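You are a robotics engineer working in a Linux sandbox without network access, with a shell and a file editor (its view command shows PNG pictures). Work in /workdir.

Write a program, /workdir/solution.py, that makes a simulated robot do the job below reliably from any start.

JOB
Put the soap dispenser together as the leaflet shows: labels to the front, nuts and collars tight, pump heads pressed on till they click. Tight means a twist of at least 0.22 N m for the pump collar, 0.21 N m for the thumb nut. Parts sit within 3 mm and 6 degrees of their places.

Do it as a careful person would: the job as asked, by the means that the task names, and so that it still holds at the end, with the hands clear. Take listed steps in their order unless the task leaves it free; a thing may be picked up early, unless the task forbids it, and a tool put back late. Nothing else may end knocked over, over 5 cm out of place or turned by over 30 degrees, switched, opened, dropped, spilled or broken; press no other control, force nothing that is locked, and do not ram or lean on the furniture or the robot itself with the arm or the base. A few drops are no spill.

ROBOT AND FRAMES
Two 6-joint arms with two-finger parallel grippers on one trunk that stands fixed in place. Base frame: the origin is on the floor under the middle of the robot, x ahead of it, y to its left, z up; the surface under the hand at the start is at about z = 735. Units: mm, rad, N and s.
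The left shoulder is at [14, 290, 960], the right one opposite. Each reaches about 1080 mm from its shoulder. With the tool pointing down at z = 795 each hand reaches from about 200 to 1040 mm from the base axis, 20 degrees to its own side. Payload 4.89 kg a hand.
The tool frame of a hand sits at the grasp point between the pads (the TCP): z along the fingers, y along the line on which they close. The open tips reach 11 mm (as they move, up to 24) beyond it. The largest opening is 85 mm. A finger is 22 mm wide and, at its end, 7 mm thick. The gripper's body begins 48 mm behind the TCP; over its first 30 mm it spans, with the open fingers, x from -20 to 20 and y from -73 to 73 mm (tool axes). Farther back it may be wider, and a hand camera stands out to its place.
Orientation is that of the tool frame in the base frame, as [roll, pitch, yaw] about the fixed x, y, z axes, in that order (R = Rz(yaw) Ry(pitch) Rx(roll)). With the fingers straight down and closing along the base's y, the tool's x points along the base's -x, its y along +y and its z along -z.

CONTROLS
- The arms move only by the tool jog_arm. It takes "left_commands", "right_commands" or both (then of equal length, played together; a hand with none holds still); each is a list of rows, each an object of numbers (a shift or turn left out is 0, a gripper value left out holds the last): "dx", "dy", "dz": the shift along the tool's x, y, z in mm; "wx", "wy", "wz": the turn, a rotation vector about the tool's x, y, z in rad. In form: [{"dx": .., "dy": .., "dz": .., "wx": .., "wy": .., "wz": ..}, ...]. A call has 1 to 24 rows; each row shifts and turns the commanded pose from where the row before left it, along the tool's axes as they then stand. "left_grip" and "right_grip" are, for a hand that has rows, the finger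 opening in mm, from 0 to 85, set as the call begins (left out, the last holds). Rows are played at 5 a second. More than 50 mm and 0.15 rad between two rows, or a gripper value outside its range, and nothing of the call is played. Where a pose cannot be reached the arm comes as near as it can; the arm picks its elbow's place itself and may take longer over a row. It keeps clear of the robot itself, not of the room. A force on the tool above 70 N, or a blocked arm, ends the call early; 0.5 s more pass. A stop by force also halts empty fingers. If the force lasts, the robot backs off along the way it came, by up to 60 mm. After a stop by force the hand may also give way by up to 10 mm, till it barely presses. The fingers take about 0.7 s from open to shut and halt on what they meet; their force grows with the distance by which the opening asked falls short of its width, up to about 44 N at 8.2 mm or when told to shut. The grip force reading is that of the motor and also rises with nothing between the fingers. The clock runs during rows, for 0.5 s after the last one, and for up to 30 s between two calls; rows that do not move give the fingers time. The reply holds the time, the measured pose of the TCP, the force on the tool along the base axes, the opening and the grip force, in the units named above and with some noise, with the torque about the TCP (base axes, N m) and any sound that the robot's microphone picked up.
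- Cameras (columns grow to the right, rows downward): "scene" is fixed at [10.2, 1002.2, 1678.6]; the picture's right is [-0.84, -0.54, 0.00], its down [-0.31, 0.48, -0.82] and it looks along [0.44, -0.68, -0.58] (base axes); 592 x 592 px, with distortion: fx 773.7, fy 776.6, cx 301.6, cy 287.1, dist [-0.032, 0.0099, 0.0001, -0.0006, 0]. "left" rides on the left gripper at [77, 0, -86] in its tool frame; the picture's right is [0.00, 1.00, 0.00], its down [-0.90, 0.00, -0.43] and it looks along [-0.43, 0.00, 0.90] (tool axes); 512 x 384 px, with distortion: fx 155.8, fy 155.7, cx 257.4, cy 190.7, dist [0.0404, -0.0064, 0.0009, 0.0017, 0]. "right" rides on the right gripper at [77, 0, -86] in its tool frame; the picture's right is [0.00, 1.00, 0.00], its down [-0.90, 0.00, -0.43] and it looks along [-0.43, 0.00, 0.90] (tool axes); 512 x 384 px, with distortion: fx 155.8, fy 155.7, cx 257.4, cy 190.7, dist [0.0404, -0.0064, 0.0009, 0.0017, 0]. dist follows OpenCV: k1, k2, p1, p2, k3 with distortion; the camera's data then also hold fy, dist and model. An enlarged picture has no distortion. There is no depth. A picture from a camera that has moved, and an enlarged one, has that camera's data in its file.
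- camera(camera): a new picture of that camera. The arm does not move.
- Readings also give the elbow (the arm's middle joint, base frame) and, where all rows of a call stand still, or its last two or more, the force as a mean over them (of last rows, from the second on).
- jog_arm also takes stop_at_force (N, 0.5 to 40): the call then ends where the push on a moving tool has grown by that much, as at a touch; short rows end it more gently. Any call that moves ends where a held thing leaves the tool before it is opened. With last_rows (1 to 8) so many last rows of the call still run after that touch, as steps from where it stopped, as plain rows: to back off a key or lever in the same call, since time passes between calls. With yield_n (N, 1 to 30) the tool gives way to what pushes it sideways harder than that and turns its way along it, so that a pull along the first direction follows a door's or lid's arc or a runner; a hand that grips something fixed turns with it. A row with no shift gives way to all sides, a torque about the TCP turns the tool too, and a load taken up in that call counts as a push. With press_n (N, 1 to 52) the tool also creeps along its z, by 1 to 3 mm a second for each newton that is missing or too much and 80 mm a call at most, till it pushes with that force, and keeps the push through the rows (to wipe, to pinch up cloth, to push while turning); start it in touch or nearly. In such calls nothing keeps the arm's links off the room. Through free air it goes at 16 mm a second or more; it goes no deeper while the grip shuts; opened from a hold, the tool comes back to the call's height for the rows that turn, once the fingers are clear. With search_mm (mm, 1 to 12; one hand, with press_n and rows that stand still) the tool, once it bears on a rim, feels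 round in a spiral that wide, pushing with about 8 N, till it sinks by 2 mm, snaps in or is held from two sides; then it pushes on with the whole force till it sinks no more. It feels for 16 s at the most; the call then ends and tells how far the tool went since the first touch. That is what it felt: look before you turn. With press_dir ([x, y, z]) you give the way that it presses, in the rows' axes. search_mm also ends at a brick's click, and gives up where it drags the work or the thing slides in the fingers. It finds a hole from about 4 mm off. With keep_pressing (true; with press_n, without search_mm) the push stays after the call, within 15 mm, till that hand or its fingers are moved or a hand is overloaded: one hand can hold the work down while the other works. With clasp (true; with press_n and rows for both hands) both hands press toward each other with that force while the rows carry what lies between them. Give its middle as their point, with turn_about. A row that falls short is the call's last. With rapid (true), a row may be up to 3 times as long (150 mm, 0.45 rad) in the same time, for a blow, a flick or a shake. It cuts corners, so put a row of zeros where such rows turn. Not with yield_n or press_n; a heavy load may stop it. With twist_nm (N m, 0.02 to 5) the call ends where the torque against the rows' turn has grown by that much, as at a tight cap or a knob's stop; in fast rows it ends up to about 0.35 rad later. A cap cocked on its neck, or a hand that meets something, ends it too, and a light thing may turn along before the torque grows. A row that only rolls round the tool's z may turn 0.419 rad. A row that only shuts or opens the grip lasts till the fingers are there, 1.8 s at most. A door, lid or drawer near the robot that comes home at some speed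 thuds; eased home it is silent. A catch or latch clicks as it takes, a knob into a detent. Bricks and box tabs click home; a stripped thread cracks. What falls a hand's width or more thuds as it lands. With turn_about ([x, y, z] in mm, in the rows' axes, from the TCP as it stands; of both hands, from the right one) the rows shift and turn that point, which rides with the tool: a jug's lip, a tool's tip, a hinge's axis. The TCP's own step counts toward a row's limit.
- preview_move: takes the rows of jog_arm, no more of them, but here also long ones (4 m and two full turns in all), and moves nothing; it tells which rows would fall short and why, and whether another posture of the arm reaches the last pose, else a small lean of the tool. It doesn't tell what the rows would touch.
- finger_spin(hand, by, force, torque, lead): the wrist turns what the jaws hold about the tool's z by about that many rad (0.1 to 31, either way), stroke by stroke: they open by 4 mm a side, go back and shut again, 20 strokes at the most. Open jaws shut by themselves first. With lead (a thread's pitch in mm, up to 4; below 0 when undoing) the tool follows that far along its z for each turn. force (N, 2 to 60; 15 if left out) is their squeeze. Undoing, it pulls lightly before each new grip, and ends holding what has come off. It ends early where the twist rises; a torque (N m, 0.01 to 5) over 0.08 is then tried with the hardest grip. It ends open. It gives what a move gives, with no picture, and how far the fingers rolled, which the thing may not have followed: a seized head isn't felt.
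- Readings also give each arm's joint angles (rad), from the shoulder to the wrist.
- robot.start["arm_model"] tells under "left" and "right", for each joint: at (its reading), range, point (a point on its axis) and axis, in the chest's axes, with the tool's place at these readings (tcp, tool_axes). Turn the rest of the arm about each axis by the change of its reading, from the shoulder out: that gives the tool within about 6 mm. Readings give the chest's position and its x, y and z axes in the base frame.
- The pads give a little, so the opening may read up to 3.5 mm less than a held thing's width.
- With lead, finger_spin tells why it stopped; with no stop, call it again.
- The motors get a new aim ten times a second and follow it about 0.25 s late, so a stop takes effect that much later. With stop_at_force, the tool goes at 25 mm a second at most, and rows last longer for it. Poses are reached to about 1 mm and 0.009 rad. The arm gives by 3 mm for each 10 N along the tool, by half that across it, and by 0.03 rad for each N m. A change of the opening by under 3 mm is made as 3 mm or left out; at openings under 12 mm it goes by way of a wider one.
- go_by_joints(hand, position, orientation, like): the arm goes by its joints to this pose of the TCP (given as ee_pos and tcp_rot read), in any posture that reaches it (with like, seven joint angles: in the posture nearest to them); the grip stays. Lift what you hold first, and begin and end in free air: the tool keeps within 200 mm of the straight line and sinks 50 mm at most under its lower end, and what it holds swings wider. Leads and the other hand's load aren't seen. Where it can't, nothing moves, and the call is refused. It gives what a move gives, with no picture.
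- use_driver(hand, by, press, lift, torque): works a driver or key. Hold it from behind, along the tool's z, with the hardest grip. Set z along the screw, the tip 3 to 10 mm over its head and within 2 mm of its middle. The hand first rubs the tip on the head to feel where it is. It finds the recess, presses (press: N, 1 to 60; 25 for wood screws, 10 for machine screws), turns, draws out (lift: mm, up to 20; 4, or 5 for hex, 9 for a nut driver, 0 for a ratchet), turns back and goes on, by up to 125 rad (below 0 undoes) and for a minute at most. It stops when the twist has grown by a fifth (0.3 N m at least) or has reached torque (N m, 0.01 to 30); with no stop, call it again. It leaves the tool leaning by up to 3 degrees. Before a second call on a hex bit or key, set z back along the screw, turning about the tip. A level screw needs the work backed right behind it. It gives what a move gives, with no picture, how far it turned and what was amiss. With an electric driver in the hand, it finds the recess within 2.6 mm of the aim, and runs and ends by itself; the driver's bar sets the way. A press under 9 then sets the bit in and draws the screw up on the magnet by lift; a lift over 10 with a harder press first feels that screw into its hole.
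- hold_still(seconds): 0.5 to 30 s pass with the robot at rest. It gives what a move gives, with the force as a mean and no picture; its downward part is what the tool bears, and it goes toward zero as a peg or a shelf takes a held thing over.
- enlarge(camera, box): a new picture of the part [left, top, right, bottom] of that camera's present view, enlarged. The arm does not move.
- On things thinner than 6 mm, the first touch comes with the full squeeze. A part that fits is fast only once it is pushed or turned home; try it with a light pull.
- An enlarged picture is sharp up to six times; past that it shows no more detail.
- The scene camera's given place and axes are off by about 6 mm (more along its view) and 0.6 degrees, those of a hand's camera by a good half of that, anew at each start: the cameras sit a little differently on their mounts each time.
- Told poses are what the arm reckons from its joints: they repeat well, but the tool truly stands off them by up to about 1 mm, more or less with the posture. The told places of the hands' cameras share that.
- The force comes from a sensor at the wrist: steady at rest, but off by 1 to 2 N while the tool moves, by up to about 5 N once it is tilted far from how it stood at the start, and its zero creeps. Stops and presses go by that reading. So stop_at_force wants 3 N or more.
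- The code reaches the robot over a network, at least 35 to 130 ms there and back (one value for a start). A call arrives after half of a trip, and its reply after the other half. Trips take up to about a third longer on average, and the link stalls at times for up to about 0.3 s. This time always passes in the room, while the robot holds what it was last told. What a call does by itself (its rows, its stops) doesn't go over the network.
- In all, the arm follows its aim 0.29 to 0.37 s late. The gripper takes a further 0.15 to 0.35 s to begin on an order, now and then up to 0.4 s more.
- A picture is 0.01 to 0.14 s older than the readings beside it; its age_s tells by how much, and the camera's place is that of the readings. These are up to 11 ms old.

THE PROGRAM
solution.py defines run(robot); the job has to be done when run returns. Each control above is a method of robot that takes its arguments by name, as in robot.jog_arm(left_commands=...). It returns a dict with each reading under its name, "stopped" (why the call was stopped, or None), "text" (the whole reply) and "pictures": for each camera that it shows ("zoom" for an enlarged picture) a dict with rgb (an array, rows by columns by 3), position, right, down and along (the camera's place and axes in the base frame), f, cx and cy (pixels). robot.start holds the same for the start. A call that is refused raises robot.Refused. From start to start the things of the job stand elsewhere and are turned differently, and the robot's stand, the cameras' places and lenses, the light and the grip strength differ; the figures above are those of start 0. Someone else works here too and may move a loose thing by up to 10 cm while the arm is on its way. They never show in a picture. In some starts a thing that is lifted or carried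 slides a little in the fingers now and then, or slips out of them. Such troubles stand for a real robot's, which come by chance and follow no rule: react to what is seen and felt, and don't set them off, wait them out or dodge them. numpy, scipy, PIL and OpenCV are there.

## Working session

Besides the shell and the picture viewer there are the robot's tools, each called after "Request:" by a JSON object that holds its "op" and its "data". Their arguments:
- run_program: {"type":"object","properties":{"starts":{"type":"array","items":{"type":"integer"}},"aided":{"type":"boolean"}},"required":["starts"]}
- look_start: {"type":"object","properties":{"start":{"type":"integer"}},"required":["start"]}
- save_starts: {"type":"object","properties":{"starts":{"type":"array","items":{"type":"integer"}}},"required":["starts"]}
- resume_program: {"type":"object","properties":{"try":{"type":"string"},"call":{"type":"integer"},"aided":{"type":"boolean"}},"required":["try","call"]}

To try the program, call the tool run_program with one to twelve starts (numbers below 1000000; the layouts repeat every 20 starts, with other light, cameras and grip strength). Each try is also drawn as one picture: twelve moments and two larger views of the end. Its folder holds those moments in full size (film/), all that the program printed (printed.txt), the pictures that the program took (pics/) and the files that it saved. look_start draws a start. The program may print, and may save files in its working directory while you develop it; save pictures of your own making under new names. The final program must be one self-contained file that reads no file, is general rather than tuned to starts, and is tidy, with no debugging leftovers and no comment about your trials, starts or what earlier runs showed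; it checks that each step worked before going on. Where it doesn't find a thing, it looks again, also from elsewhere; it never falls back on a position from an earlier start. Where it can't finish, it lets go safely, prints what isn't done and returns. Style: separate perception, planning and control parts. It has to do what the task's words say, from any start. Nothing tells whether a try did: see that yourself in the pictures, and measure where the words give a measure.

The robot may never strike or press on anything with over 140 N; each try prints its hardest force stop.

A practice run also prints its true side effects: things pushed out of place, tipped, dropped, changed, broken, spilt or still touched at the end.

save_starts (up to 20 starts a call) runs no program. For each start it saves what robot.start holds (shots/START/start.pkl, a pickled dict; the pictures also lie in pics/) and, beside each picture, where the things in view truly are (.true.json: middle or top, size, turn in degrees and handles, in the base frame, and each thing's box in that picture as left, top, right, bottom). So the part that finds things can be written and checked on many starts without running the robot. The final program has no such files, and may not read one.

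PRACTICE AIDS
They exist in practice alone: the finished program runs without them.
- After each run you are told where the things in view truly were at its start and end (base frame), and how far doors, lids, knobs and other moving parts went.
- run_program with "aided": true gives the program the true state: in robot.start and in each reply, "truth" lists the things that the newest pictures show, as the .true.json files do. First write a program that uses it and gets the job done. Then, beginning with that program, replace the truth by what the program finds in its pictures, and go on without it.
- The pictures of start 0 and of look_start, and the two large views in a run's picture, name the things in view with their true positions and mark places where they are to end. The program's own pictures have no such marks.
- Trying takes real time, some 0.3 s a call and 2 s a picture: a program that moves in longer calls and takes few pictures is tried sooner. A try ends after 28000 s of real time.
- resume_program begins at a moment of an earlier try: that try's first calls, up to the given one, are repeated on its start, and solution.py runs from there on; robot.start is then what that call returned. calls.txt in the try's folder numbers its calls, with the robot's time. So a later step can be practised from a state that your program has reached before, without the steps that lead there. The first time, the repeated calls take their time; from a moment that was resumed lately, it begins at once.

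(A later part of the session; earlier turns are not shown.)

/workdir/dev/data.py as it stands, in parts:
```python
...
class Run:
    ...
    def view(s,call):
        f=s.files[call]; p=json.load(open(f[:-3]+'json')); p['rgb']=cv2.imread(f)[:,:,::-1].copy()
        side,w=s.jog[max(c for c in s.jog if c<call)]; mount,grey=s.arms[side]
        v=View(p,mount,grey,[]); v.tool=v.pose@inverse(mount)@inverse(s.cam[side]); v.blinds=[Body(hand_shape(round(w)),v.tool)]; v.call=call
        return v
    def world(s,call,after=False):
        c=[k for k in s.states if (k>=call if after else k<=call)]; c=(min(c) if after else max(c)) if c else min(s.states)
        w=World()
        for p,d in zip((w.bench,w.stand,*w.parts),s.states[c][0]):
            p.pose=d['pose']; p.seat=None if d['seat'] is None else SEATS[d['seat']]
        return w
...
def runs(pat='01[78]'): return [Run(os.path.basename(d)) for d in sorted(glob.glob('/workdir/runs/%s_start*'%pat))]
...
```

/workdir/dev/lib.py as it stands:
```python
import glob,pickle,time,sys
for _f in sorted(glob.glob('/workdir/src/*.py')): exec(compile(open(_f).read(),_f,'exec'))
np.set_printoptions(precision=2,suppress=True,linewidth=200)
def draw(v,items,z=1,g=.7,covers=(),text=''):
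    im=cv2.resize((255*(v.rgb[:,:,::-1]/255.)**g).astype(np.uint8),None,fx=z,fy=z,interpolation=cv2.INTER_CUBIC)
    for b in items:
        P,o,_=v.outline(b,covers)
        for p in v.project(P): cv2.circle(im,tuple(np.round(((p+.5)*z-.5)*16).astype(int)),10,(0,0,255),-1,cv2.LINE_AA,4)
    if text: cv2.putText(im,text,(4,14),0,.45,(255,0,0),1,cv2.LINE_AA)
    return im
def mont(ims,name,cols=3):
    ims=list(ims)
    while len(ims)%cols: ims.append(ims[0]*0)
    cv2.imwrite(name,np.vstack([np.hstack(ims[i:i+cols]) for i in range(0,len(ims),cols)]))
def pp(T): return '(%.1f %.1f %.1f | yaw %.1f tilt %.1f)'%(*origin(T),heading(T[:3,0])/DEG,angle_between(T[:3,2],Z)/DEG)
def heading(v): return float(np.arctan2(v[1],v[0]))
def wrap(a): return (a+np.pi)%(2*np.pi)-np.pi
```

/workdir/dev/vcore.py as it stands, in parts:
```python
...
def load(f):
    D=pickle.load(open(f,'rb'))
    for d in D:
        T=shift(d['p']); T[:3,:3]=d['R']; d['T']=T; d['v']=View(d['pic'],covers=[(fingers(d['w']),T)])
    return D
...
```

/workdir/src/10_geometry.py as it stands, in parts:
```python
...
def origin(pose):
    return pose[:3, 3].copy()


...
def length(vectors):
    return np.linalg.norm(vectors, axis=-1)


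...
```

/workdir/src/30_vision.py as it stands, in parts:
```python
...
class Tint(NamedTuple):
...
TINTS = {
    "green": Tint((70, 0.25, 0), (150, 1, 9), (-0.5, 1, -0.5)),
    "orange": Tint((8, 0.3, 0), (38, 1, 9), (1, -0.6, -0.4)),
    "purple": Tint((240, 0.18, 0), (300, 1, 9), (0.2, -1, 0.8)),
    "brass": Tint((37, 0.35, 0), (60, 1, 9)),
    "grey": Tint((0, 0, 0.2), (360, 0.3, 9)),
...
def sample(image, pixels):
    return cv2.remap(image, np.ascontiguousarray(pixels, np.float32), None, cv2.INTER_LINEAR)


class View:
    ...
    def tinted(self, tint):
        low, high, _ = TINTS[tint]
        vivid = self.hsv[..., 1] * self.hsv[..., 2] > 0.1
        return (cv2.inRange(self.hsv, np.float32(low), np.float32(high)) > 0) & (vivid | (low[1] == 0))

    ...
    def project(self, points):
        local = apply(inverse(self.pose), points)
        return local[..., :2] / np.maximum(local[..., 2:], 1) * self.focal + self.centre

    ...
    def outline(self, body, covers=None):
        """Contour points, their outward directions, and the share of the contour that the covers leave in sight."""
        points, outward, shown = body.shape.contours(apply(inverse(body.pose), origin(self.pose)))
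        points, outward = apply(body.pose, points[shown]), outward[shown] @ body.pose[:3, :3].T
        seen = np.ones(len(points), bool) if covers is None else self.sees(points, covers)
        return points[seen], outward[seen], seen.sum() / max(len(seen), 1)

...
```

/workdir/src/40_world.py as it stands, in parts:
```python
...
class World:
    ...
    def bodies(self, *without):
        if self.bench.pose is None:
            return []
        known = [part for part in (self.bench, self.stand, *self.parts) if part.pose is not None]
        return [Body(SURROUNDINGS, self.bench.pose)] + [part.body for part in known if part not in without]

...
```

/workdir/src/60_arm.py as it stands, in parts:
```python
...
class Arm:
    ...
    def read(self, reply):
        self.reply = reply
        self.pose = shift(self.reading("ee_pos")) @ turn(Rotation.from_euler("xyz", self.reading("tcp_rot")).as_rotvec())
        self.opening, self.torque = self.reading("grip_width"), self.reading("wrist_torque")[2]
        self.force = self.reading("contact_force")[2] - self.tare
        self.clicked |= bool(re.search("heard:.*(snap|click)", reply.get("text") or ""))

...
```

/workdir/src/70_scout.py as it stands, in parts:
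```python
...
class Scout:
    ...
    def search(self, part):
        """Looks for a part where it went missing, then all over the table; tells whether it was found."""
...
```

Request:
{"op": "run_program", "data": {"starts": [121,118,104,106,116,117], "aided": true}}

```text
start 121: the program ran to its end; ended at 3017 s after 903 calls; force stops 0; side effects: none; picture: runs/026_start121/film.png
truly, at the start (base frame, mm): dispenser stand middle [750.0, 28.0, 816.0], turned 92.0 degrees; green dispenser bottle middle [623.0, 511.0, 762.0], turned -63.0 degrees; dip pump middle [840.0, -207.0, 828.0], turned -90.0 degrees; green name tag middle [660.0, -357.0, 764.0], turned -90.0 degrees; orange dispenser bottle middle [861.0, 339.0, 813.0], turned -128.0 degrees; dip pump middle [840.0, -282.0, 828.0], turned -90.0 degrees; orange name tag middle [660.0, -207.0, 764.0], turned -90.0 degrees; purple dispenser bottle middle [515.0, 310.0, 762.0], turned -176.0 degrees; dip pump middle [840.0, -357.0, 828.0], turned -90.0 degrees; purple name tag middle [660.0, -282.0, 764.0], turned -90.0 degrees; lock bar middle [660.0, 18.0, 759.0], turned -90.0 degrees; pump collar middle [745.0, 316.0, 757.0], turned -90.0 degrees; pump head middle [740.0, -207.0, 758.0], turned -90.0 degrees; pump collar middle [745.0, 401.0, 757.0], turned -90.0 degrees; pump head middle [740.0, -282.0, 758.0], turned -90.0 degrees; pump collar middle [745.0, 231.0, 757.0], turned -90.0 degrees
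truly, at the end (base frame, mm): dispenser stand middle [750.0, 29.0, 816.0], turned 92.0 degrees; green dispenser bottle middle [747.0, -49.0, 825.0], turned 91.0 degrees; dip pump middle [744.0, 30.0, 851.0], turned -72.0 degrees; green name tag middle [785.0, -48.0, 776.0], turned -89.0 degrees; orange dispenser bottle middle [744.0, 29.0, 825.0], turned 92.0 degrees; dip pump middle [777.0, -188.0, 812.0], turned 16.0 degrees; orange name tag middle [784.0, 30.0, 776.0], turned 92.0 degrees; purple dispenser bottle middle [742.0, 107.0, 825.0], turned 92.0 degrees; dip pump middle [748.0, -49.0, 851.0], turned -73.0 degrees; purple name tag middle [782.0, 107.0, 776.0], turned -88.0 degrees; lock bar middle [745.0, 29.0, 867.0], turned -88.0 degrees; pump collar middle [745.0, 316.0, 757.0], turned -90.0 degrees; pump head middle [740.0, -207.0, 758.0], turned -90.0 degrees; pump collar middle [745.0, 401.0, 757.0], turned -90.0 degrees; pump head middle [740.0, -282.0, 758.0], turned -90.0 degrees; pump collar middle [745.0, 231.0, 757.0], turned -90.0 degrees
...................................................................................................................................................................................................................................................................................................................................................................................................................................................................................................................................................................................................................................................................................................................................................................................................................................................................................................................................................................................................................................................................................................................................................................................................................................................................................................................................................................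................................................................................................................................................................................................................................................................................................................................................................................................................................................................................................................................................................................................................................................................................................................................................................................................................................................................................................................................................................................................................................................................................................................................................................................................................................

start 118: the program ran to its end; ended at 3915 s after 1359 calls; force stops 0; side effects: none; picture: runs/026_start118/film.png
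truly, at the start (base frame, mm): dispenser stand middle [724.0, -81.0, 816.0], turned -92.0 degrees; green dispenser bottle middle [548.0, 445.0, 762.0], turned -102.0 degrees; dip pump middle [758.0, -307.0, 828.0], turned -92.0 degrees; green name tag middle [574.0, -452.0, 764.0], turned -92.0 degrees; orange dispenser bottle middle [799.0, 237.0, 813.0], turned -95.0 degrees; dip pump middle [756.0, -382.0, 828.0], turned -92.0 degrees; orange name tag middle [578.0, -302.0, 764.0], turned -92.0 degrees; purple dispenser bottle middle [746.0, 317.0, 813.0], turned -98.0 degrees; dip pump middle [754.0, -457.0, 828.0], turned -92.0 degrees; purple name tag middle [576.0, -377.0, 764.0], turned -92.0 degrees; lock bar middle [584.0, -77.0, 759.0], turned -92.0 degrees; pump collar middle [677.0, 219.0, 757.0], turned -92.0 degrees; pump head middle [674.0, -327.0, 758.0], turned 67.0 degrees; pump collar middle [670.0, 290.0, 757.0], turned 15.0 degrees; pump head middle [655.0, -379.0, 758.0], turned -92.0 degrees; pump collar middle [684.0, 123.0, 757.0], turned 130.0 degrees
truly, at the end (base frame, mm): dispenser stand middle [724.0, -80.0, 816.0], turned -92.0 degrees; green dispenser bottle middle [732.0, -2.0, 825.0], turned -92.0 degrees; dip pump middle [730.0, -81.0, 851.0], turned -80.0 degrees; green name tag middle [693.0, -2.0, 776.0], turned -91.0 degrees; orange dispenser bottle middle [730.0, -81.0, 825.0], turned -92.0 degrees; dip pump middle [728.0, -158.0, 851.0], turned -96.0 degrees; orange name tag middle [691.0, -80.0, 776.0], turned -92.0 degrees; purple dispenser bottle middle [728.0, -158.0, 825.0], turned -92.0 degrees; dip pump middle [732.0, -2.0, 851.0], turned -34.0 degrees; purple name tag middle [689.0, -157.0, 776.0], turned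 -92.0 degrees; lock bar middle [730.0, -80.0, 867.0], turned -91.0 degrees; pump collar middle [728.0, -158.0, 888.0], turned -96.0 degrees; pump head middle [712.0, -157.0, 927.0], turned -91.0 degrees; pump collar middle [732.0, -2.0, 888.0], turned -39.0 degrees; pump head middle [716.0, -1.0, 927.0], turned -91.0 degrees; pump collar middle [730.0, -81.0, 888.0], turned -87.0 degrees
........................................................................................................................................................................................................................................................................................................................................................................................................................................................................................................................................................................................................................................................................................................................................................................................................................................................................................................................................................................................................................................................................................................................................................................................................................................................................................................................................................................................................................................................................................................................................................................................................................................................................................................................................................................................................................................................................................................................................................................................................................................................................................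...........................................................................................................................................................................................................................................................................................................................................................................................................................................................................................................

start 104: the program ran to its end; ended at 8318 s after 2129 calls; force stops 0; side effects: none; picture: runs/026_start104/film.png
truly, at the start (base frame, mm): dispenser stand middle [699.0, 38.0, 816.0], turned -91.0 degrees; green dispenser bottle middle [786.0, 302.0, 813.0], turned 39.0 degrees; dip pump middle [734.0, -188.0, 828.0], turned -91.0 degrees; green name tag middle [551.0, -334.0, 764.0], turned -91.0 degrees; orange dispenser bottle middle [721.0, 412.0, 813.0], turned 16.0 degrees; dip pump middle [732.0, -263.0, 828.0], turned -91.0 degrees; orange name tag middle [554.0, -184.0, 764.0], turned -91.0 degrees; purple dispenser bottle middle [591.0, 245.0, 813.0], turned -105.0 degrees; dip pump middle [731.0, -338.0, 828.0], turned -91.0 degrees; purple name tag middle [552.0, -259.0, 764.0], turned -91.0 degrees; lock bar middle [559.0, 41.0, 759.0], turned -91.0 degrees; pump collar middle [651.0, 337.0, 757.0], turned -91.0 degrees; pump head middle [633.0, -186.0, 758.0], turned -91.0 degrees; pump collar middle [653.0, 422.0, 757.0], turned -91.0 degrees; pump head middle [632.0, -261.0, 758.0], turned -91.0 degrees; pump collar middle [663.0, 249.0, 757.0], turned 167.0 degrees
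truly, at the end (base frame, mm): dispenser stand middle [699.0, 38.0, 816.0], turned -91.0 degrees; green dispenser bottle middle [707.0, 115.0, 825.0], turned -91.0 degrees; dip pump middle [704.0, 37.0, 851.0], turned -69.0 degrees; green name tag middle [667.0, 116.0, 776.0], turned -91.0 degrees; orange dispenser bottle middle [704.0, 38.0, 825.0], turned -93.0 degrees; dip pump middle [707.0, 115.0, 851.0], turned -60.0 degrees; orange name tag middle [665.0, 39.0, 776.0], turned -91.0 degrees; purple dispenser bottle middle [703.0, -40.0, 825.0], turned -91.0 degrees; dip pump middle [704.0, -40.0, 851.0], turned -61.0 degrees; purple name tag middle [664.0, -39.0, 776.0], turned -92.0 degrees; lock bar middle [704.0, 38.0, 867.0], turned -91.0 degrees; pump collar middle [707.0, 115.0, 888.0], turned -157.0 degrees; pump head middle [759.0, -141.0, 762.0], turned -105.0 degrees; pump collar middle [704.0, 38.0, 888.0], turned -128.0 degrees; pump head middle [691.0, 115.0, 928.0], turned -92.0 degrees; pump collar middle [703.0, -40.0, 888.0], turned 129.0 degrees
.............................................................................................................................................................................................................................................................................................................................................................................................................................................................................................................................................................................................................................................................................................................................................................................................................................................................................................................................................................................................................................................................................................................................................................................................................................................................................................................................................................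......................................................................................................................................................................................................................................................................................................................................................................................................................................................................................................................................................................................................................................................................................................................................................................................................................................................................................................................................................................................................................................................................................................................................................................................................................................

start 106: the program ran to its end; ended at 3668 s after 1440 calls; force stops 0; side effects: none; picture: runs/026_start106/film.png
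truly, at the start (base frame, mm): dispenser stand middle [677.0, -25.0, 816.0], turned -91.0 degrees; green dispenser bottle middle [760.0, 265.0, 813.0], turned -138.0 degrees; dip pump middle [714.0, -250.0, 828.0], turned -91.0 degrees; green name tag middle [533.0, -399.0, 764.0], turned -91.0 degrees; orange dispenser bottle middle [706.0, 385.0, 813.0], turned 12.0 degrees; dip pump middle [714.0, -325.0, 828.0], turned -91.0 degrees; orange name tag middle [534.0, -249.0, 764.0], turned -91.0 degrees; purple dispenser bottle middle [714.0, 188.0, 813.0], turned -91.0 degrees; dip pump middle [713.0, -400.0, 828.0], turned -91.0 degrees; purple name tag middle [534.0, -324.0, 764.0], turned -91.0 degrees; lock bar middle [537.0, -24.0, 759.0], turned -91.0 degrees; pump collar middle [624.0, 274.0, 757.0], turned -91.0 degrees; pump head middle [614.0, -249.0, 758.0], turned -91.0 degrees; pump collar middle [605.0, 378.0, 757.0], turned -137.0 degrees; pump head middle [613.0, -324.0, 758.0], turned -91.0 degrees; pump collar middle [624.0, 189.0, 757.0], turned -91.0 degrees
truly, at the end (base frame, mm): dispenser stand middle [677.0, -25.0, 816.0], turned -90.0 degrees; green dispenser bottle middle [683.0, 54.0, 825.0], turned -91.0 degrees; dip pump middle [698.0, -141.0, 877.0], turned 78.0 degrees; green name tag middle [644.0, 54.0, 776.0], turned -91.0 degrees; orange dispenser bottle middle [682.0, -25.0, 825.0], turned -92.0 degrees; dip pump middle [682.0, -103.0, 851.0], turned -74.0 degrees; orange name tag middle [645.0, -25.0, 776.0], turned -90.0 degrees; purple dispenser bottle middle [682.0, -103.0, 825.0], turned -91.0 degrees; dip pump middle [683.0, 54.0, 851.0], turned -46.0 degrees; purple name tag middle [644.0, -102.0, 776.0], turned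 -90.0 degrees; lock bar middle [683.0, -25.0, 867.0], turned -90.0 degrees; pump collar middle [682.0, -103.0, 888.0], turned -144.0 degrees; pump head middle [590.0, 43.0, 756.0], turned 138.0 degrees; pump collar middle [683.0, 54.0, 888.0], turned 152.0 degrees; pump head middle [666.0, -103.0, 927.0], turned -90.0 degrees; pump collar middle [682.0, -25.0, 888.0], turned -105.0 degrees
......................................................................................................................................................................................................................................................................................................................................................................................................................................................................................................................................................................................................................................................................................................................................................................................................................................................................................................................................................................................................................................................................................................................................................................................................................................................................................................................................................................................................................................................................................................................................................................................................................................................................................................................................................................................................................................................................................................................................................................................................................................................................................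.............................................................................................................................................................................................................................................................................................................................................................................................................................................................................................................

start 116: the program ran to its end; ended at 4786 s after 1343 calls; force stops 0; side effects: none; picture: runs/026_start116/film.png
truly, at the start (base frame, mm): dispenser stand middle [730.0, 21.0, 816.0], turned -85.0 degrees; green dispenser bottle middle [772.0, 334.0, 813.0], turned -52.0 degrees; dip pump middle [790.0, -199.0, 828.0], turned -85.0 degrees; green name tag middle [623.0, -364.0, 764.0], turned -85.0 degrees; orange dispenser bottle middle [761.0, 431.0, 813.0], turned 127.0 degrees; dip pump middle [796.0, -274.0, 828.0], turned -85.0 degrees; orange name tag middle [610.0, -215.0, 764.0], turned -85.0 degrees; purple dispenser bottle middle [747.0, 237.0, 813.0], turned -85.0 degrees; dip pump middle [803.0, -349.0, 828.0], turned -85.0 degrees; purple name tag middle [617.0, -290.0, 764.0], turned -85.0 degrees; lock bar middle [591.0, 9.0, 759.0], turned -85.0 degrees; pump collar middle [649.0, 313.0, 757.0], turned -85.0 degrees; pump head middle [701.0, -201.0, 758.0], turned 34.0 degrees; pump collar middle [647.0, 419.0, 757.0], turned -134.0 degrees; pump head middle [696.0, -283.0, 758.0], turned -85.0 degrees; pump collar middle [657.0, 229.0, 757.0], turned -85.0 degrees
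truly, at the end (base frame, mm): dispenser stand middle [730.0, 22.0, 816.0], turned -85.0 degrees; green dispenser bottle middle [728.0, 100.0, 825.0], turned -86.0 degrees; dip pump middle [735.0, 22.0, 851.0], turned -71.0 degrees; green name tag middle [691.0, 96.0, 776.0], turned -85.0 degrees; orange dispenser bottle middle [735.0, 22.0, 825.0], turned -86.0 degrees; dip pump middle [728.0, 100.0, 851.0], turned -73.0 degrees; orange name tag middle [697.0, 18.0, 776.0], turned -85.0 degrees; purple dispenser bottle middle [743.0, -55.0, 825.0], turned -85.0 degrees; purple name tag middle [704.0, -59.0, 776.0], turned -85.0 degrees; lock bar middle [736.0, 22.0, 867.0], turned -85.0 degrees; pump collar middle [735.0, 22.0, 888.0], turned -100.0 degrees; pump head middle [723.0, -149.0, 756.0], turned -155.0 degrees; pump collar middle [743.0, -55.0, 888.0], turned 164.0 degrees; pump head middle [810.0, -293.0, 758.0], turned -84.0 degrees; pump collar middle [728.0, 100.0, 888.0], turned 146.0 degrees; pump head middle [727.0, -57.0, 927.0], turned -85.0 degrees
.............................................................................................................................................................................................................................................................................................................................................................................................................................................................................................................................................................................................................................................................................................................................................................................................................................................................................................................................................................................................................................................................................................................................................................................................................................................................................................................................................................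......................................................................................................................................................................................................................................................................................................................................................................................................................................................................................................................................................................................................................................................................................................................................................................................................................................................................................................................................................................................................................................................................................................................................................................................................................................

start 117: the program ran to its end; ended at 2415 s after 955 calls; force stops 0; side effects: none; picture: runs/026_start117/film.png
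truly, at the start (base frame, mm): dispenser stand middle [680.0, 3.0, 816.0], turned -91.0 degrees; green dispenser bottle middle [512.0, 425.0, 813.0], turned -94.0 degrees; dip pump middle [715.0, -223.0, 828.0], turned -91.0 degrees; green name tag middle [531.0, -369.0, 764.0], turned -91.0 degrees; orange dispenser bottle middle [749.0, 377.0, 813.0], turned 162.0 degrees; dip pump middle [713.0, -298.0, 828.0], turned -91.0 degrees; orange name tag middle [535.0, -219.0, 764.0], turned -91.0 degrees; purple dispenser bottle middle [746.0, 295.0, 813.0], turned 16.0 degrees; dip pump middle [711.0, -373.0, 828.0], turned -91.0 degrees; purple name tag middle [533.0, -294.0, 764.0], turned -91.0 degrees; lock bar middle [540.0, 6.0, 759.0], turned -91.0 degrees; pump collar middle [632.0, 302.0, 757.0], turned -91.0 degrees; pump head middle [614.0, -221.0, 758.0], turned -91.0 degrees; pump collar middle [634.0, 387.0, 757.0], turned -91.0 degrees; pump head middle [613.0, -296.0, 758.0], turned -91.0 degrees; pump collar middle [625.0, 233.0, 757.0], turned -4.0 degrees
truly, at the end (base frame, mm): dispenser stand middle [680.0, 3.0, 816.0], turned -91.0 degrees; green dispenser bottle middle [687.0, 81.0, 825.0], turned -93.0 degrees; dip pump middle [685.0, 3.0, 851.0], turned -61.0 degrees; green name tag middle [649.0, 81.0, 776.0], turned -91.0 degrees; orange dispenser bottle middle [685.0, 3.0, 825.0], turned -93.0 degrees; dip pump middle [687.0, 81.0, 851.0], turned -82.0 degrees; orange name tag middle [647.0, 4.0, 776.0], turned -91.0 degrees; purple dispenser bottle middle [684.0, -75.0, 825.0], turned -91.0 degrees; dip pump middle [684.0, -75.0, 851.0], turned -74.0 degrees; purple name tag middle [646.0, -74.0, 776.0], turned -91.0 degrees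; lock bar middle [686.0, 3.0, 867.0], turned -91.0 degrees; pump collar middle [684.0, -75.0, 888.0], turned -154.0 degrees; pump head middle [736.0, -225.0, 758.0], turned -88.0 degrees; pump collar middle [685.0, 3.0, 888.0], turned -131.0 degrees; pump head middle [606.0, -317.0, 758.0], turned 39.0 degrees; pump collar middle [687.0, 81.0, 888.0], turned -2.0 degrees
.........................................................................................................................................................................................................................................................................................................................................................................................................................................................................................................................................................................................................................................................................................................................................................................................................................................................................................................................................................................................................................................................................................................................................................................................................................................................................................................................................................................................................................................................................................................................................................................................................................................................................................................................................................................................................................................................................................................................................................................................................................................................................................................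..........................................................................................................................................................................................................................................................................................................................................................................................................................................................................................
```

```bash
cd /workdir; cat > dev/brief.py <<'EOF'
"""one line of events for each run"""
import sys,glob,re,itertools
AB={'name tag':'tag','thumb nut':'nut','dip pump':'pump','pump collar':'col','pump head':'head','lock bar':'bar','bottle':'bot'}
def ab(s):
    for k,v in AB.items(): s=s.replace(k,v)
    return re.sub('green |orange |purple |the ','',s)
for d in sorted(glob.glob('/workdir/runs/%s*'%sys.argv[1])):
    out=[]
    for n,l in enumerate(open(d+'/printed.txt'),1):
        if l.startswith('DROP'): out.append('\n  DROP-%s@%d'%(ab(l[5:-1]),n))
        elif l.startswith('PICK'): out.append('p')
        elif l.startswith('MOUNT'): out.append('M')
        elif l.startswith('SET_DOWN'): out.append('set')
        elif l.startswith('SHOVE'): out.append('shove')
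        elif l.startswith('SEARCH'): out.append('S')
        elif l.startswith('  PIN'):
            m=re.search(r'(True|False) from \S+ .* to (\S+) \(.*?tilt (\d+)',l); t=re.search(r'TRUE d\[(.*?)\]',l)
            e=sum(float(x)**2 for x in t[1].split())**.5 if t else -1
            out.append('[%s t%s e%.0f]'%(m[2][1:],m[3],e) if m[1]=='True' else 'x' if e>15 or e<0 else '[no %s e%.0f]'%(m[2][1:],e))
        elif re.match('Trying|Giving|.*Error',l) and 'slipped' not in l: out.append('<%s@%d>'%(ab(l.split(': ',1)[-1][:-2])[:26],n))
    s=' '.join(k+('*%d'%c if (c:=len(list(g)))>1 else '') for k,g in itertools.groupby(out)); s=re.sub(r'(p M ){2,}','pM.. ',s)
    print('==',d.split('/')[-1],'\n'.join(x[:int(sys.argv[2]) if sys.argv[2:] else 260] for x in s.split('\n')))
EOF
python3 dev/brief.py 026 230
```

```text
== 026_start104 p 
  DROP-tag@53 <right arm was stopped: hel@55> set p M 
  DROP-tag@76 S [.89 t90 e1] pM.. p set pM.. p S [.82 t0 e1] pM.. 
  DROP-nut@300 S x [.54 t90 e-1] p M 
  DROP-nut@328 S [.61 t1 e-1] p M p set p M p 
  DROP-pump@528 S [.56 t0 e1] p M p 
  DROP-pump@571 S [.60 t0 e1] pM.. p 
  DROP-col@637 S [.65 t1 e2] p <col has moved@653> p M p 
  DROP-col@728 S [.66 t2 e2] p <col has moved@745> pM.. 
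  DROP-head@876 S [no .34 e4] x*9 p M 
  DROP-head@984 S [.67 t180 e1] S x*3 [no .30 e5] x*6 p M S [no .28 e5] x*9 S x*3 [no .32 e5] x*6 p set S [no .33 e4] x*9 p set S x*3 [no .28 e5] x*6 p set S [no .35 e4] x*2 [no .29 e5] x [no .31 e5] [no .34 e7] x*2 [no .32 e4] p 
== 026_start106 p M 
  DROP-tag@55 S [.59 t0 e1] p M 
  DROP-tag@78 S [.83 t20 e1] p M p set pM.. 
  DROP-nut@265 S [.71 t0 e-1] p 
  DROP-nut@285 S [.65 t0 e-1] pM.. 
  DROP-pump@456 S [.53 t0 e37] p <pump has moved@476> p <pump isn't where it should@481> S x [.45 t0 e37] p <pump isn't where it should@501> S [.41 t165 e227] p 
  DROP-pump@521 S [.66 t0 e0] pM.. shove <pump lies where hand has n@579> S x*5 [.61 t0 e76] p M 
  DROP-col@649 S [.56 t22 e1] pM.. 
  DROP-col@732 S [.61 t1 e1] p <col has moved@748> pM.. 
  DROP-head@880 S [.82 t0 e1] p M <head isn't where it should@922> S [.69 t179 e3] p M 
  DROP-head@944 S [.67 t179 e2] p M p set p set p set p M <head isn't where it should@1091> S [.62 t73 e1] p set p set p M p set p M <head isn't where it should@1233> S [.68 t179 e2] p set p set p M <head isn't where it should@130
== 026_start116 p M 
  DROP-tag@55 S [.77 t0 e1] p M 
  DROP-tag@77 S [.84 t0 e1] pM.. 
  DROP-nut@249 S [.85 t0 e-1] pM.. 
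  DROP-nut@342 S [.70 t0 e-1] p M p 
  DROP-pump@445 S [.56 t0 e0] p M p 
  DROP-pump@488 S [.63 t0 e1] pM.. 
  DROP-col@555 S [.51 t0 e201] p <col isn't where it should @571> S x*3 <left arm fell short of its@603> S [.54 t90 e1] p M 
  DROP-col@626 S [.74 t0 e0] pM.. p set p set pM.. 
  DROP-head@857 S [.58 t90 e1] p M 
  DROP-head@881 S [.64 t180 e1] p M shove <head lies where hand has n@938> S x*2 [.56 t89 e1] shove <head lies where hand has n@980> S [no .37 e14] x*2 [.57 t90 e1] shove <head lies where hand has n@1029> S x*3 [.57 t90 e1] shove 
== 026_start117 p M 
  DROP-tag@56 S [.83 t0 e0] p M 
  DROP-tag@78 S [.84 t0 e1] p M S [.82 t0 e1] pM.. p <nut isn't where it should @276> S [.68 t0 e-1] pM.. 
  DROP-nut@370 S [.76 t1 e-1] p <nut has moved@388> p <nut has moved@392> p <nut has moved@396> p <nut has moved@400> p M p 
  DROP-pump@483 S [.59 t0 e0] pM.. 
  DROP-pump@528 S [.67 t0 e1] pM.. 
  DROP-col@594 S [.63 t0 e0] p 
  DROP-col@617 S [.61 t0 e2] pM.. 
  DROP-head@809 S [.73 t15 e15] p M 
  DROP-head@832 S [.68 t179 e2] p M shove <head lies where hand has n@888> S [.69 t180 e1] shove <head lies where hand has n@901> S [.70 t180 e1] shove <head lies where hand has n@914> S [.68 t180 e1] shove <head lies where hand h
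== 026_start118 p M 
  DROP-tag@55 S [.85 t0 e1] p M 
  DROP-tag@78 S [.80 t0 e1] pM.. S [.77 t0 e1] p set pM.. 
  DROP-nut@336 S [.81 t0 e-1] p <fingers didn't get hold of@359> p <nut isn't where it should @364> S [.80 t0 e-1] pM.. 
  DROP-nut@459 S [.81 t0 e-1] pM.. 
  DROP-pump@556 S [.62 t0 e1] pM.. 
  DROP-col@645 S [.56 t180 e0] p M 
  DROP-col@668 S [.66 t0 e0] pM.. p set <col isn't where it should @814> S [no .49 e0] x*3 <right arm fell short of it@868> S [.51 t90 e0] p set pM.. 
  DROP-head@965 S [.58 t45 e1] p M 
  DROP-head@988 S x*11 p M S x*4 [.57 t89 e197] p set p M p set p set p M
== 026_start121 p M 
  DROP-tag@55 S [.81 t79 e1] p M 
  DROP-tag@79 S [.87 t0 e1] p <tag isn't where it should @98> S [.84 t24 e1] p set pM.. p set pM.. p set p set pM.. 
  DROP-nut@352 S [.74 t0 e-1] pM.. 
  DROP-nut@445 S [.74 t0 e-1] p M p 
  DROP-pump@550 S [.61 t0 e1] pM.. 
  DROP-pump@595 S x [.44 t85 e167] p M shove <pump lies where hand has n@637> S [.45 t85 e188] shove <pump lies where hand has n@651> S [.41 t85 e151] shove <pump lies where hand has n@665> S x*5 [.51 t85 e188] shove <pump lies wh
```

```bash
cd /workdir && pin(){ tail -n +$2 runs/026_start$1/printed.txt | grep "PIN" | sed -n "${3:-1}p" | cut -c1-230; }; pin 104 876; pin 116 938 3; pin 117 888; pin 117 809; sed -n '903,922p' runs/026_start106/printed.txt | cut -c1-170
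cat > dev/pins.py <<'EOF'
import sys,pickle,cv2,numpy as np
rows=[]
for a in sys.argv[1:]:
    run,ns=a.split(':'); I={i[0]:i[3] for i in pickle.load(open('/workdir/runs/%s/ims.pkl'%run,'rb'))}
    rows+=[cv2.resize(cv2.imdecode(np.frombuffer(I[int(n)],np.uint8),1),(400,300),interpolation=cv2.INTER_AREA) for n in ns.split(',')]
while len(rows)%3: rows.append(rows[0]*0)
cv2.imwrite('/workdir/viz/a.png',np.vstack([np.hstack(rows[i:i+3]) for i in range(0,len(rows),3)]))
EOF
```

```text
  PIN #863 pump head False from 0.50 (742.6 -139.5 747.0 yaw 73.5 tilt 0.0) to 0.34 (742.4 -135.2 747.0 yaw 68.0 tilt 0.0) [196, 197, 198] TRUE d[ 2.41 -0.11  3.5 ] yaw -105.0 tilt 140 cpu 16
  PIN #967 pump head True from 0.60 (714.4 -166.5 754.9 yaw 146.4 tilt 69.0) to 0.56 (714.2 -166.2 760.8 yaw -156.2 tilt 89.8) [248, 249, 250] TRUE d[ 0.05  0.52 -1.24] yaw -155.0 tilt 90 cpu 17
  PIN #867 pump head True from 0.67 (720.6 -225.7 770.0 yaw -87.6 tilt 180.0) to 0.69 (720.7 -225.5 770.0 yaw -87.7 tilt 180.0) [220, 221, 222] TRUE d[-0.05 -0.13 -0.5 ] yaw -88.0 tilt 180 cpu 15
  PIN #791 pump head True from 0.50 (717.8 -226.7 747.0 yaw 86.6 tilt 0.0) to 0.73 (716.7 -220.7 734.0 yaw 90.4 tilt 15.5) [195, 196, 197] TRUE d[ 2.43 -2.4  15.09] yaw -88.0 tilt 180 cpu 16
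    #896 t2381 l n2  p[629.7, -249.7, 804.2] F[-0.4, 0.5, -1.1] Mz-0.01 w25.5 g41  
MOUNT #896 ('pump head', (0, 0, 169)) (682.7 -25.3 916.0 yaw -90.6 tilt 0.0) real 4655
    #897 t2385 l n14  p[682.4, -26.2, 1008.3] F[-0.5, 0.7, -1.1] Mz0.00 w25.5 g41  
  inhand pump head 230 score 0.46 was 0.46 [0. 0. 0.] TRUE d[ 0.14 -0.1  -0.35] yaw -91.0 tilt 0
  near stand [231, 232] score 0.53 (683.1 -23.8 747.0 yaw -90.2 tilt 0.0) moved [0.29 0.72 0.  ] 0.4 TRUE d[-1.14 -1.17 -0.02] yaw -90.0 tilt 0
  near dip pump [233] score 0.08 (681.1 -24.1 773.5 yaw -90.2 tilt 0.0) moved [-1.89  0.43  0.  ] 0.0 TRUE d[ 0.86 78.12  0.48] yaw -47.0 tilt 0
    #901 t2389 l n1  p[682.8, -25.6, 1008.3] F[-0.4, 0.8, -1.3] Mz0.00 w25.5 g41  
    #902 t2390 l n4  p[682.9, -25.5, 962.3] F[-0.2, 0.8, -0.9] Mz0.01 w25.5 g41  
    #903 t2391 l n1  p[683.2, -24.4, 962.6] F[-0.1, 0.2, -0.7] Mz0.02 w25.5 g41  
    #904 t2393 l n6 {'force': 15} p[683.3, -24.5, 946.8] F[-0.6, 0.6, -0.9] Mz0.01 w25.5 g41  
    #905 t2394 l n2  p[683.2, -24.6, 943.8] F[-0.5, 0.8, -0.8] Mz0.01 w25.5 g40  
    #906 t2395 l n2  p[683.2, -24.7, 940.9] F[-0.2, 0.8, -0.9] Mz0.01 w25.5 g41  
    #907 t2396 l n2  p[683.0, -24.7, 937.9] F[-0.4, 0.8, -1.1] Mz0.01 w25.5 g41  
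    #908 t2397 l n2  p[683.0, -24.7, 935.2] F[-0.4, 0.5, -1.3] Mz0.01 w25.5 g41  
    #909 t2398 l n2  p[683.2, -24.5, 931.7] F[-0.3, 0.5, -1.3] Mz0.01 w25.5 g41  
    #910 t2399 l n1  p[683.2, -24.6, 931.8] F[-0.4, 0.5, -1.4] Mz0.01 w25.5 g42  
    #911 t2401 l n1 {'grip': 38.0} p[683.2, -24.6, 931.9] F[-0.4, 0.1, -1.3] Mz0.01 w38.1 g0  ['heard: thud']
    #912 t2402 l n3  p[682.9, -24.5, 981.3] F[-0.4, 0.3, -1.3] Mz-0.01 w38.1 g0  
  near pump head [234] score 0.10 (674.8 -19.7 921.0 yaw -74.5 tilt 0.0) moved [-8.22  4.82 -0.  ] 15.7 TRUE d[-108.05   34.84 -174.52] yaw 65.0 tilt 180
Trying again: the pump head isn't where it should be.
```

```bash
cd /workdir && python3 dev/pins.py 026_start104:196,197,198 026_start116:248,249,250 026_start117:220,221,222
```

```text
(no output)
```

View /workdir/viz/a.png

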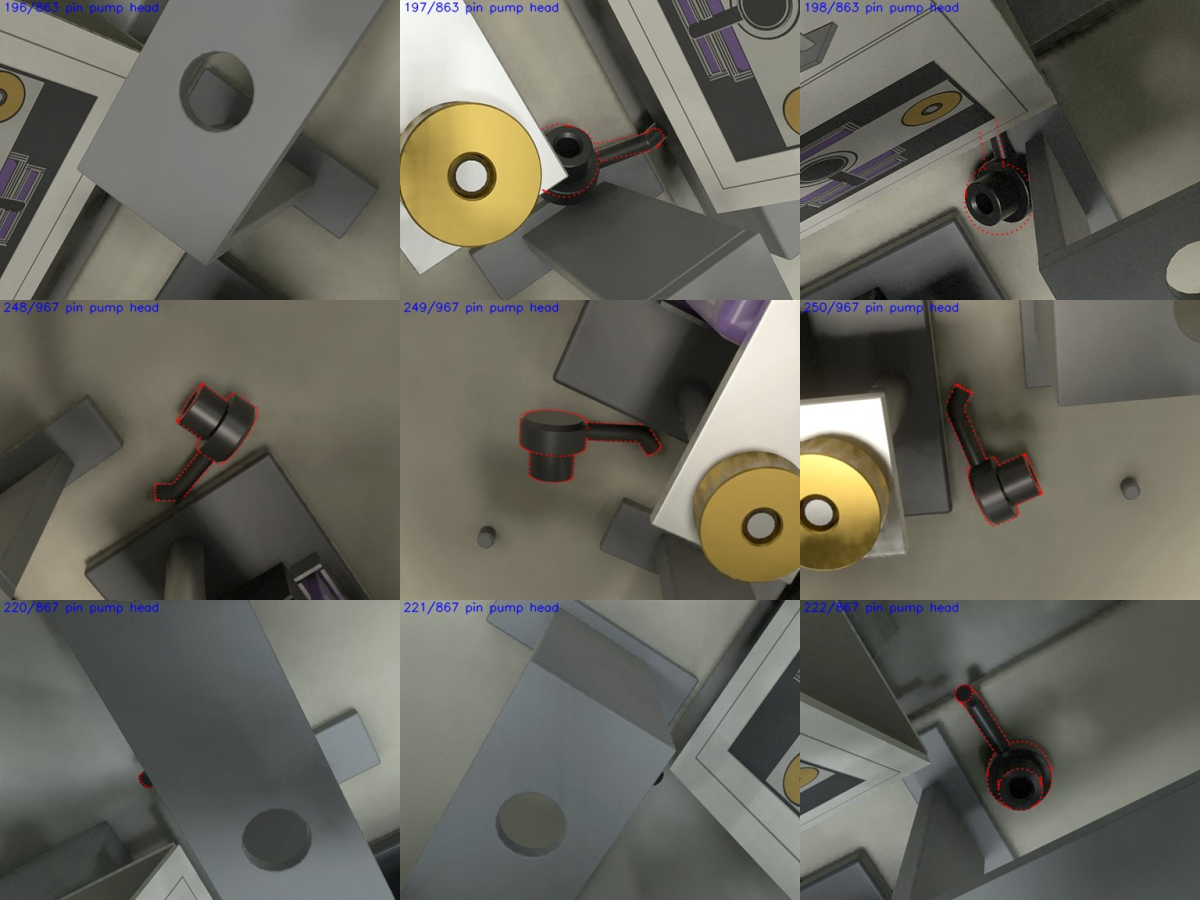

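```bash
cd /workdir && grep -n "PIN.*dip pump True" runs/026_start106/printed.txt runs/026_start121/printed.txt | head -7 | sed -E 's/runs.026_start//; s/.printed.txt//; s/from .* to //' | cut -c1-190; grep -n "PIN.*True" runs/026_start116/printed.txt runs/026_start118/printed.txt | grep -E "collar True.*to 0.51|head True.*to 0.57" | sed -E 's/runs.026_start//; s/.printed.txt//; s/from .* to //' | cut -c1-190 | grep -v "116:.*head"; grep -h SHORT runs/026_*/printed.txt | cut -c1-420
```

```text
106:469:  PIN #457 dip pump True 0.53 (682.0 -102.2 773.5 yaw -90.4 tilt 0.0) [97, 98, 99] TRUE d[ 22.95 -14.81  25.49] yaw 101.0 tilt 82 cpu 18
106:497:  PIN #486 dip pump True 0.45 (681.9 -102.1 773.5 yaw -90.4 tilt 0.0) [109, 110, 111] TRUE d[ 23.08 -14.87  25.49] yaw 101.0 tilt 82 cpu 18
106:512:  PIN #502 dip pump True 0.41 (666.5 115.0 883.3 yaw 132.7 tilt 165.7) [116, 117, 118] TRUE d[  33.43 -213.68   67.28] yaw 101.0 tilt 82 cpu 15
106:533:  PIN #525 dip pump True 0.66 (714.0 -324.9 751.0 yaw -90.7 tilt 0.0) [123, 124, 125] TRUE d[-0.04 -0.12  0.  ] yaw -90.0 tilt 0 cpu 17
106:637:  PIN #642 dip pump True 0.61 (682.8 -24.5 773.5 yaw -90.4 tilt 0.0) [168, 169, 170] TRUE d[  0.24 -76.45   0.49] yaw -74.0 tilt 0 cpu 21
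121:563:  PIN #546 dip pump True 0.61 (839.9 -206.5 751.0 yaw -90.1 tilt 0.0) [115, 116, 117] TRUE d[ 0.11 -0.49  0.  ] yaw -89.0 tilt 0 cpu 18
121:613:  PIN #597 dip pump True 0.44 (911.8 -173.6 852.3 yaw -88.1 tilt 85.7) [131, 132, 133] TRUE d[-132.25  -91.15  -46.07] yaw 16.0 tilt 34 cpu 19
116:567:  PIN #554 pump collar True 0.51 (727.1 106.2 885.1 yaw -84.9 tilt 0.0) [127, 128, 129] TRUE d[ -46.14  145.84 -131.13] yaw -176.0 tilt 90 cpu 11
118:879:  PIN #869 pump collar True 0.51 (579.3 -83.8 764.0 yaw -59.3 tilt 90.0) [203, 204, 205] TRUE d[-0.36  0.1   0.01] yaw 30.0 tilt 90 cpu 13
118:1174:  PIN #1209 pump head True 0.57 (671.7 -443.0 761.2 yaw -165.3 tilt 89.8) [326, 327, 328] TRUE d[-98.46 170.36  -0.63] yaw -91.0 tilt 44 cpu 16
  SHORT (252.4 420.4 943.8 yaw -120.0 tilt 180.0) (266.0 428.8 1072.7 yaw -132.1 tilt 180.0) ["left hand out of reach, approached as far as the arm can: row 8 (row 8: the arm would meet the robot's body; short by 6.0 mm and 0.07 rad)", "left joints allow a turn about the tool's z of: [3.142, -2.967]"] [-0.749, -0.874, 0.0, 2.234, 1.36, 1.571, 0.087]
  SHORT (234.6 -482.4 943.8 yaw -120.0 tilt 180.0) (240.8 -477.4 1073.1 yaw -121.9 tilt 179.8) ["right hand out of reach, approached as far as the arm can: row 11 (row 11: the arm would meet the robot's body; short by 8.0 mm and 0.035 rad)", "right joints allow a turn about the tool's z of: [5.061, -0.873]"] [-1.087, -0.942, 0.0, 2.243, 1.304, 1.574, -2.1]
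```

```bash
cd /workdir && python3 dev/pins.py 026_start106:97,116,168 026_start121:131,128,129 026_start116:127 026_start106:98,169; grep -n "sight #" runs/026_start121/printed.txt | awk -F: '$1>595' | head -1 | cut -c1-330; grep -n "sight #" runs/026_start106/printed.txt | awk -F: '$1>456' | head -1 | cut -c1-330
```

```text
603:  sight #583 dip pump [(0.41, 886, -43, 756), (0.4, 892, -114, 744), (0.4, 892, -36, 744), (0.4, 747, -49, 851)] [125, 126, 127] [([744.0, 30.0, 851.0], 0), ([777.0, -188.0, 812.0], 34), ([840.0, -357.0, 828.0], 0)] cpu 71
464:  sight #450 dip pump [(0.35, 786, -175, 857), (0.35, 770, -89, 744), (0.34, 771, 3, 744), (0.33, 762, -2, 756)] [94, 95, 96] [([705.0, -117.0, 876.0], 82), ([714.0, -325.0, 828.0], 0), ([713.0, -400.0, 828.0], 0)] cpu 70
```

View /workdir/viz/a.png

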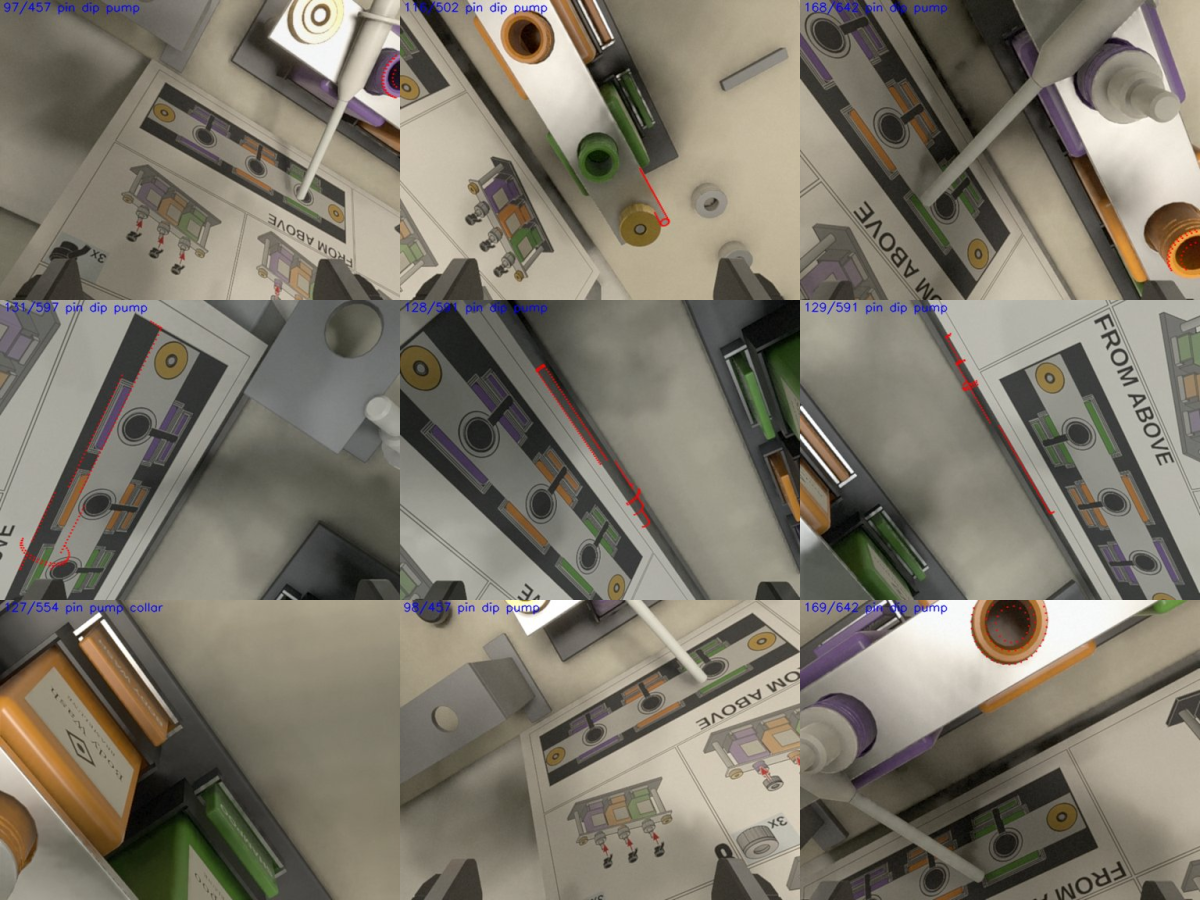

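```bash
cd /workdir && cat > dev/t11.py <<'EOF'
"""statistics of accepted pins: visible share and colour share, true against false"""
exec(open('/workdir/dev/data.py').read())
def near(r,call,n): return [r.view(c) for c in sorted(k for k in r.files if k<=call)[-n:]]
TINTS['white']=Tint((0,0,0.45),(360,0.25,9))
out={}
for r in runs('026'):
    seen=set()
    for l in r.lines:
        m=re.match(r'  PIN #(\d+) (.*) True .* to (\S+) \((\S+) (\S+) (\S+) yaw (\S+) tilt (\S+)\)(?:.*TRUE d\[(.*?)\])?',l)
        if not m: continue
        call=int(m[1]); o=np.array([float(x) for x in m.groups()[3:6]]); key=(m[2],*(o//20))
        if key in seen: continue
        seen.add(key); w=r.world(call,after=True); c=[p for p in w.parts if p.pose is not None and length(origin(p.pose)-o)<.2]
        if not c: continue
        p=c[0]; tint=p.tint or 'white'; S=[];C=[]
        for v in near(r,call,3):
            P,O,s=v.outline(p.body,w.bodies(p)); S.append(s)
            if len(P): C+=list(sample(v.tinted(tint).astype(np.float32),v.project(P-1.5*O)[None])[0])
        e=length(np.array(m[9].split(),float)) if m[9] else 0
        out.setdefault(p.kind.name,[]).append('%s%s/%.1f/%.2f'%('FALSE:' if e>12 else '',m[3][1:],sum(S),np.mean(C)))
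for k,v in out.items(): print(k,' '.join(v))
EOF
python3 dev/t11.py
```

```text
name tag .89/3.0/0.96 .59/3.0/0.68 .83/2.2/1.00 .77/2.1/0.85 .84/2.1/0.99 .83/2.1/0.95 .84/2.1/0.98 .82/2.1/0.89 .85/2.1/0.92 .80/3.0/0.93 .77/2.0/0.93 .81/3.0/0.97 .87/2.1/0.97 .84/2.2/1.00
bottle .82/3.0/0.94
thumb nut .54/3.0/0.93 .61/3.0/0.71 .71/3.0/0.81 .65/3.0/0.70 .85/3.0/0.95 .70/3.0/0.72 .68/3.0/0.78 .76/3.0/0.93 .81/3.0/0.99 .80/3.0/0.97 .81/3.0/0.97 .74/3.0/0.79 .74/3.0/0.77
dip pump .56/2.0/0.93 .60/2.0/0.85 FALSE:.53/0.2/0.00 FALSE:.41/0.9/0.80 .66/2.1/0.92 FALSE:.61/0.9/0.08 .56/2.0/0.76 .63/2.1/0.80 .59/2.0/0.84 .67/2.0/0.88 .62/2.0/0.82 .61/2.1/0.91 FALSE:.44/2.1/0.45 FALSE:.46/1.2/0.37
pump collar .65/3.0/0.96 .66/3.0/0.96 .56/3.0/0.96 .61/3.0/0.96 FALSE:.51/0.3/0.54 .54/3.0/1.00 .74/3.0/0.98 .63/3.0/0.91 .61/3.0/0.95 .56/3.0/1.00 .66/3.0/0.93 .51/3.0/1.00
pump head .67/3.0/1.00 .82/3.0/1.00 .69/3.0/1.00 .67/3.0/1.00 .62/3.0/0.98 .68/3.0/1.00 .75/3.0/1.00 .88/2.8/1.00 .58/3.0/0.93 .64/1.2/0.96 FALSE:.73/0.8/1.00 .68/3.0/0.93 .58/3.0/1.00 FALSE:.57/3.0/1.00
```

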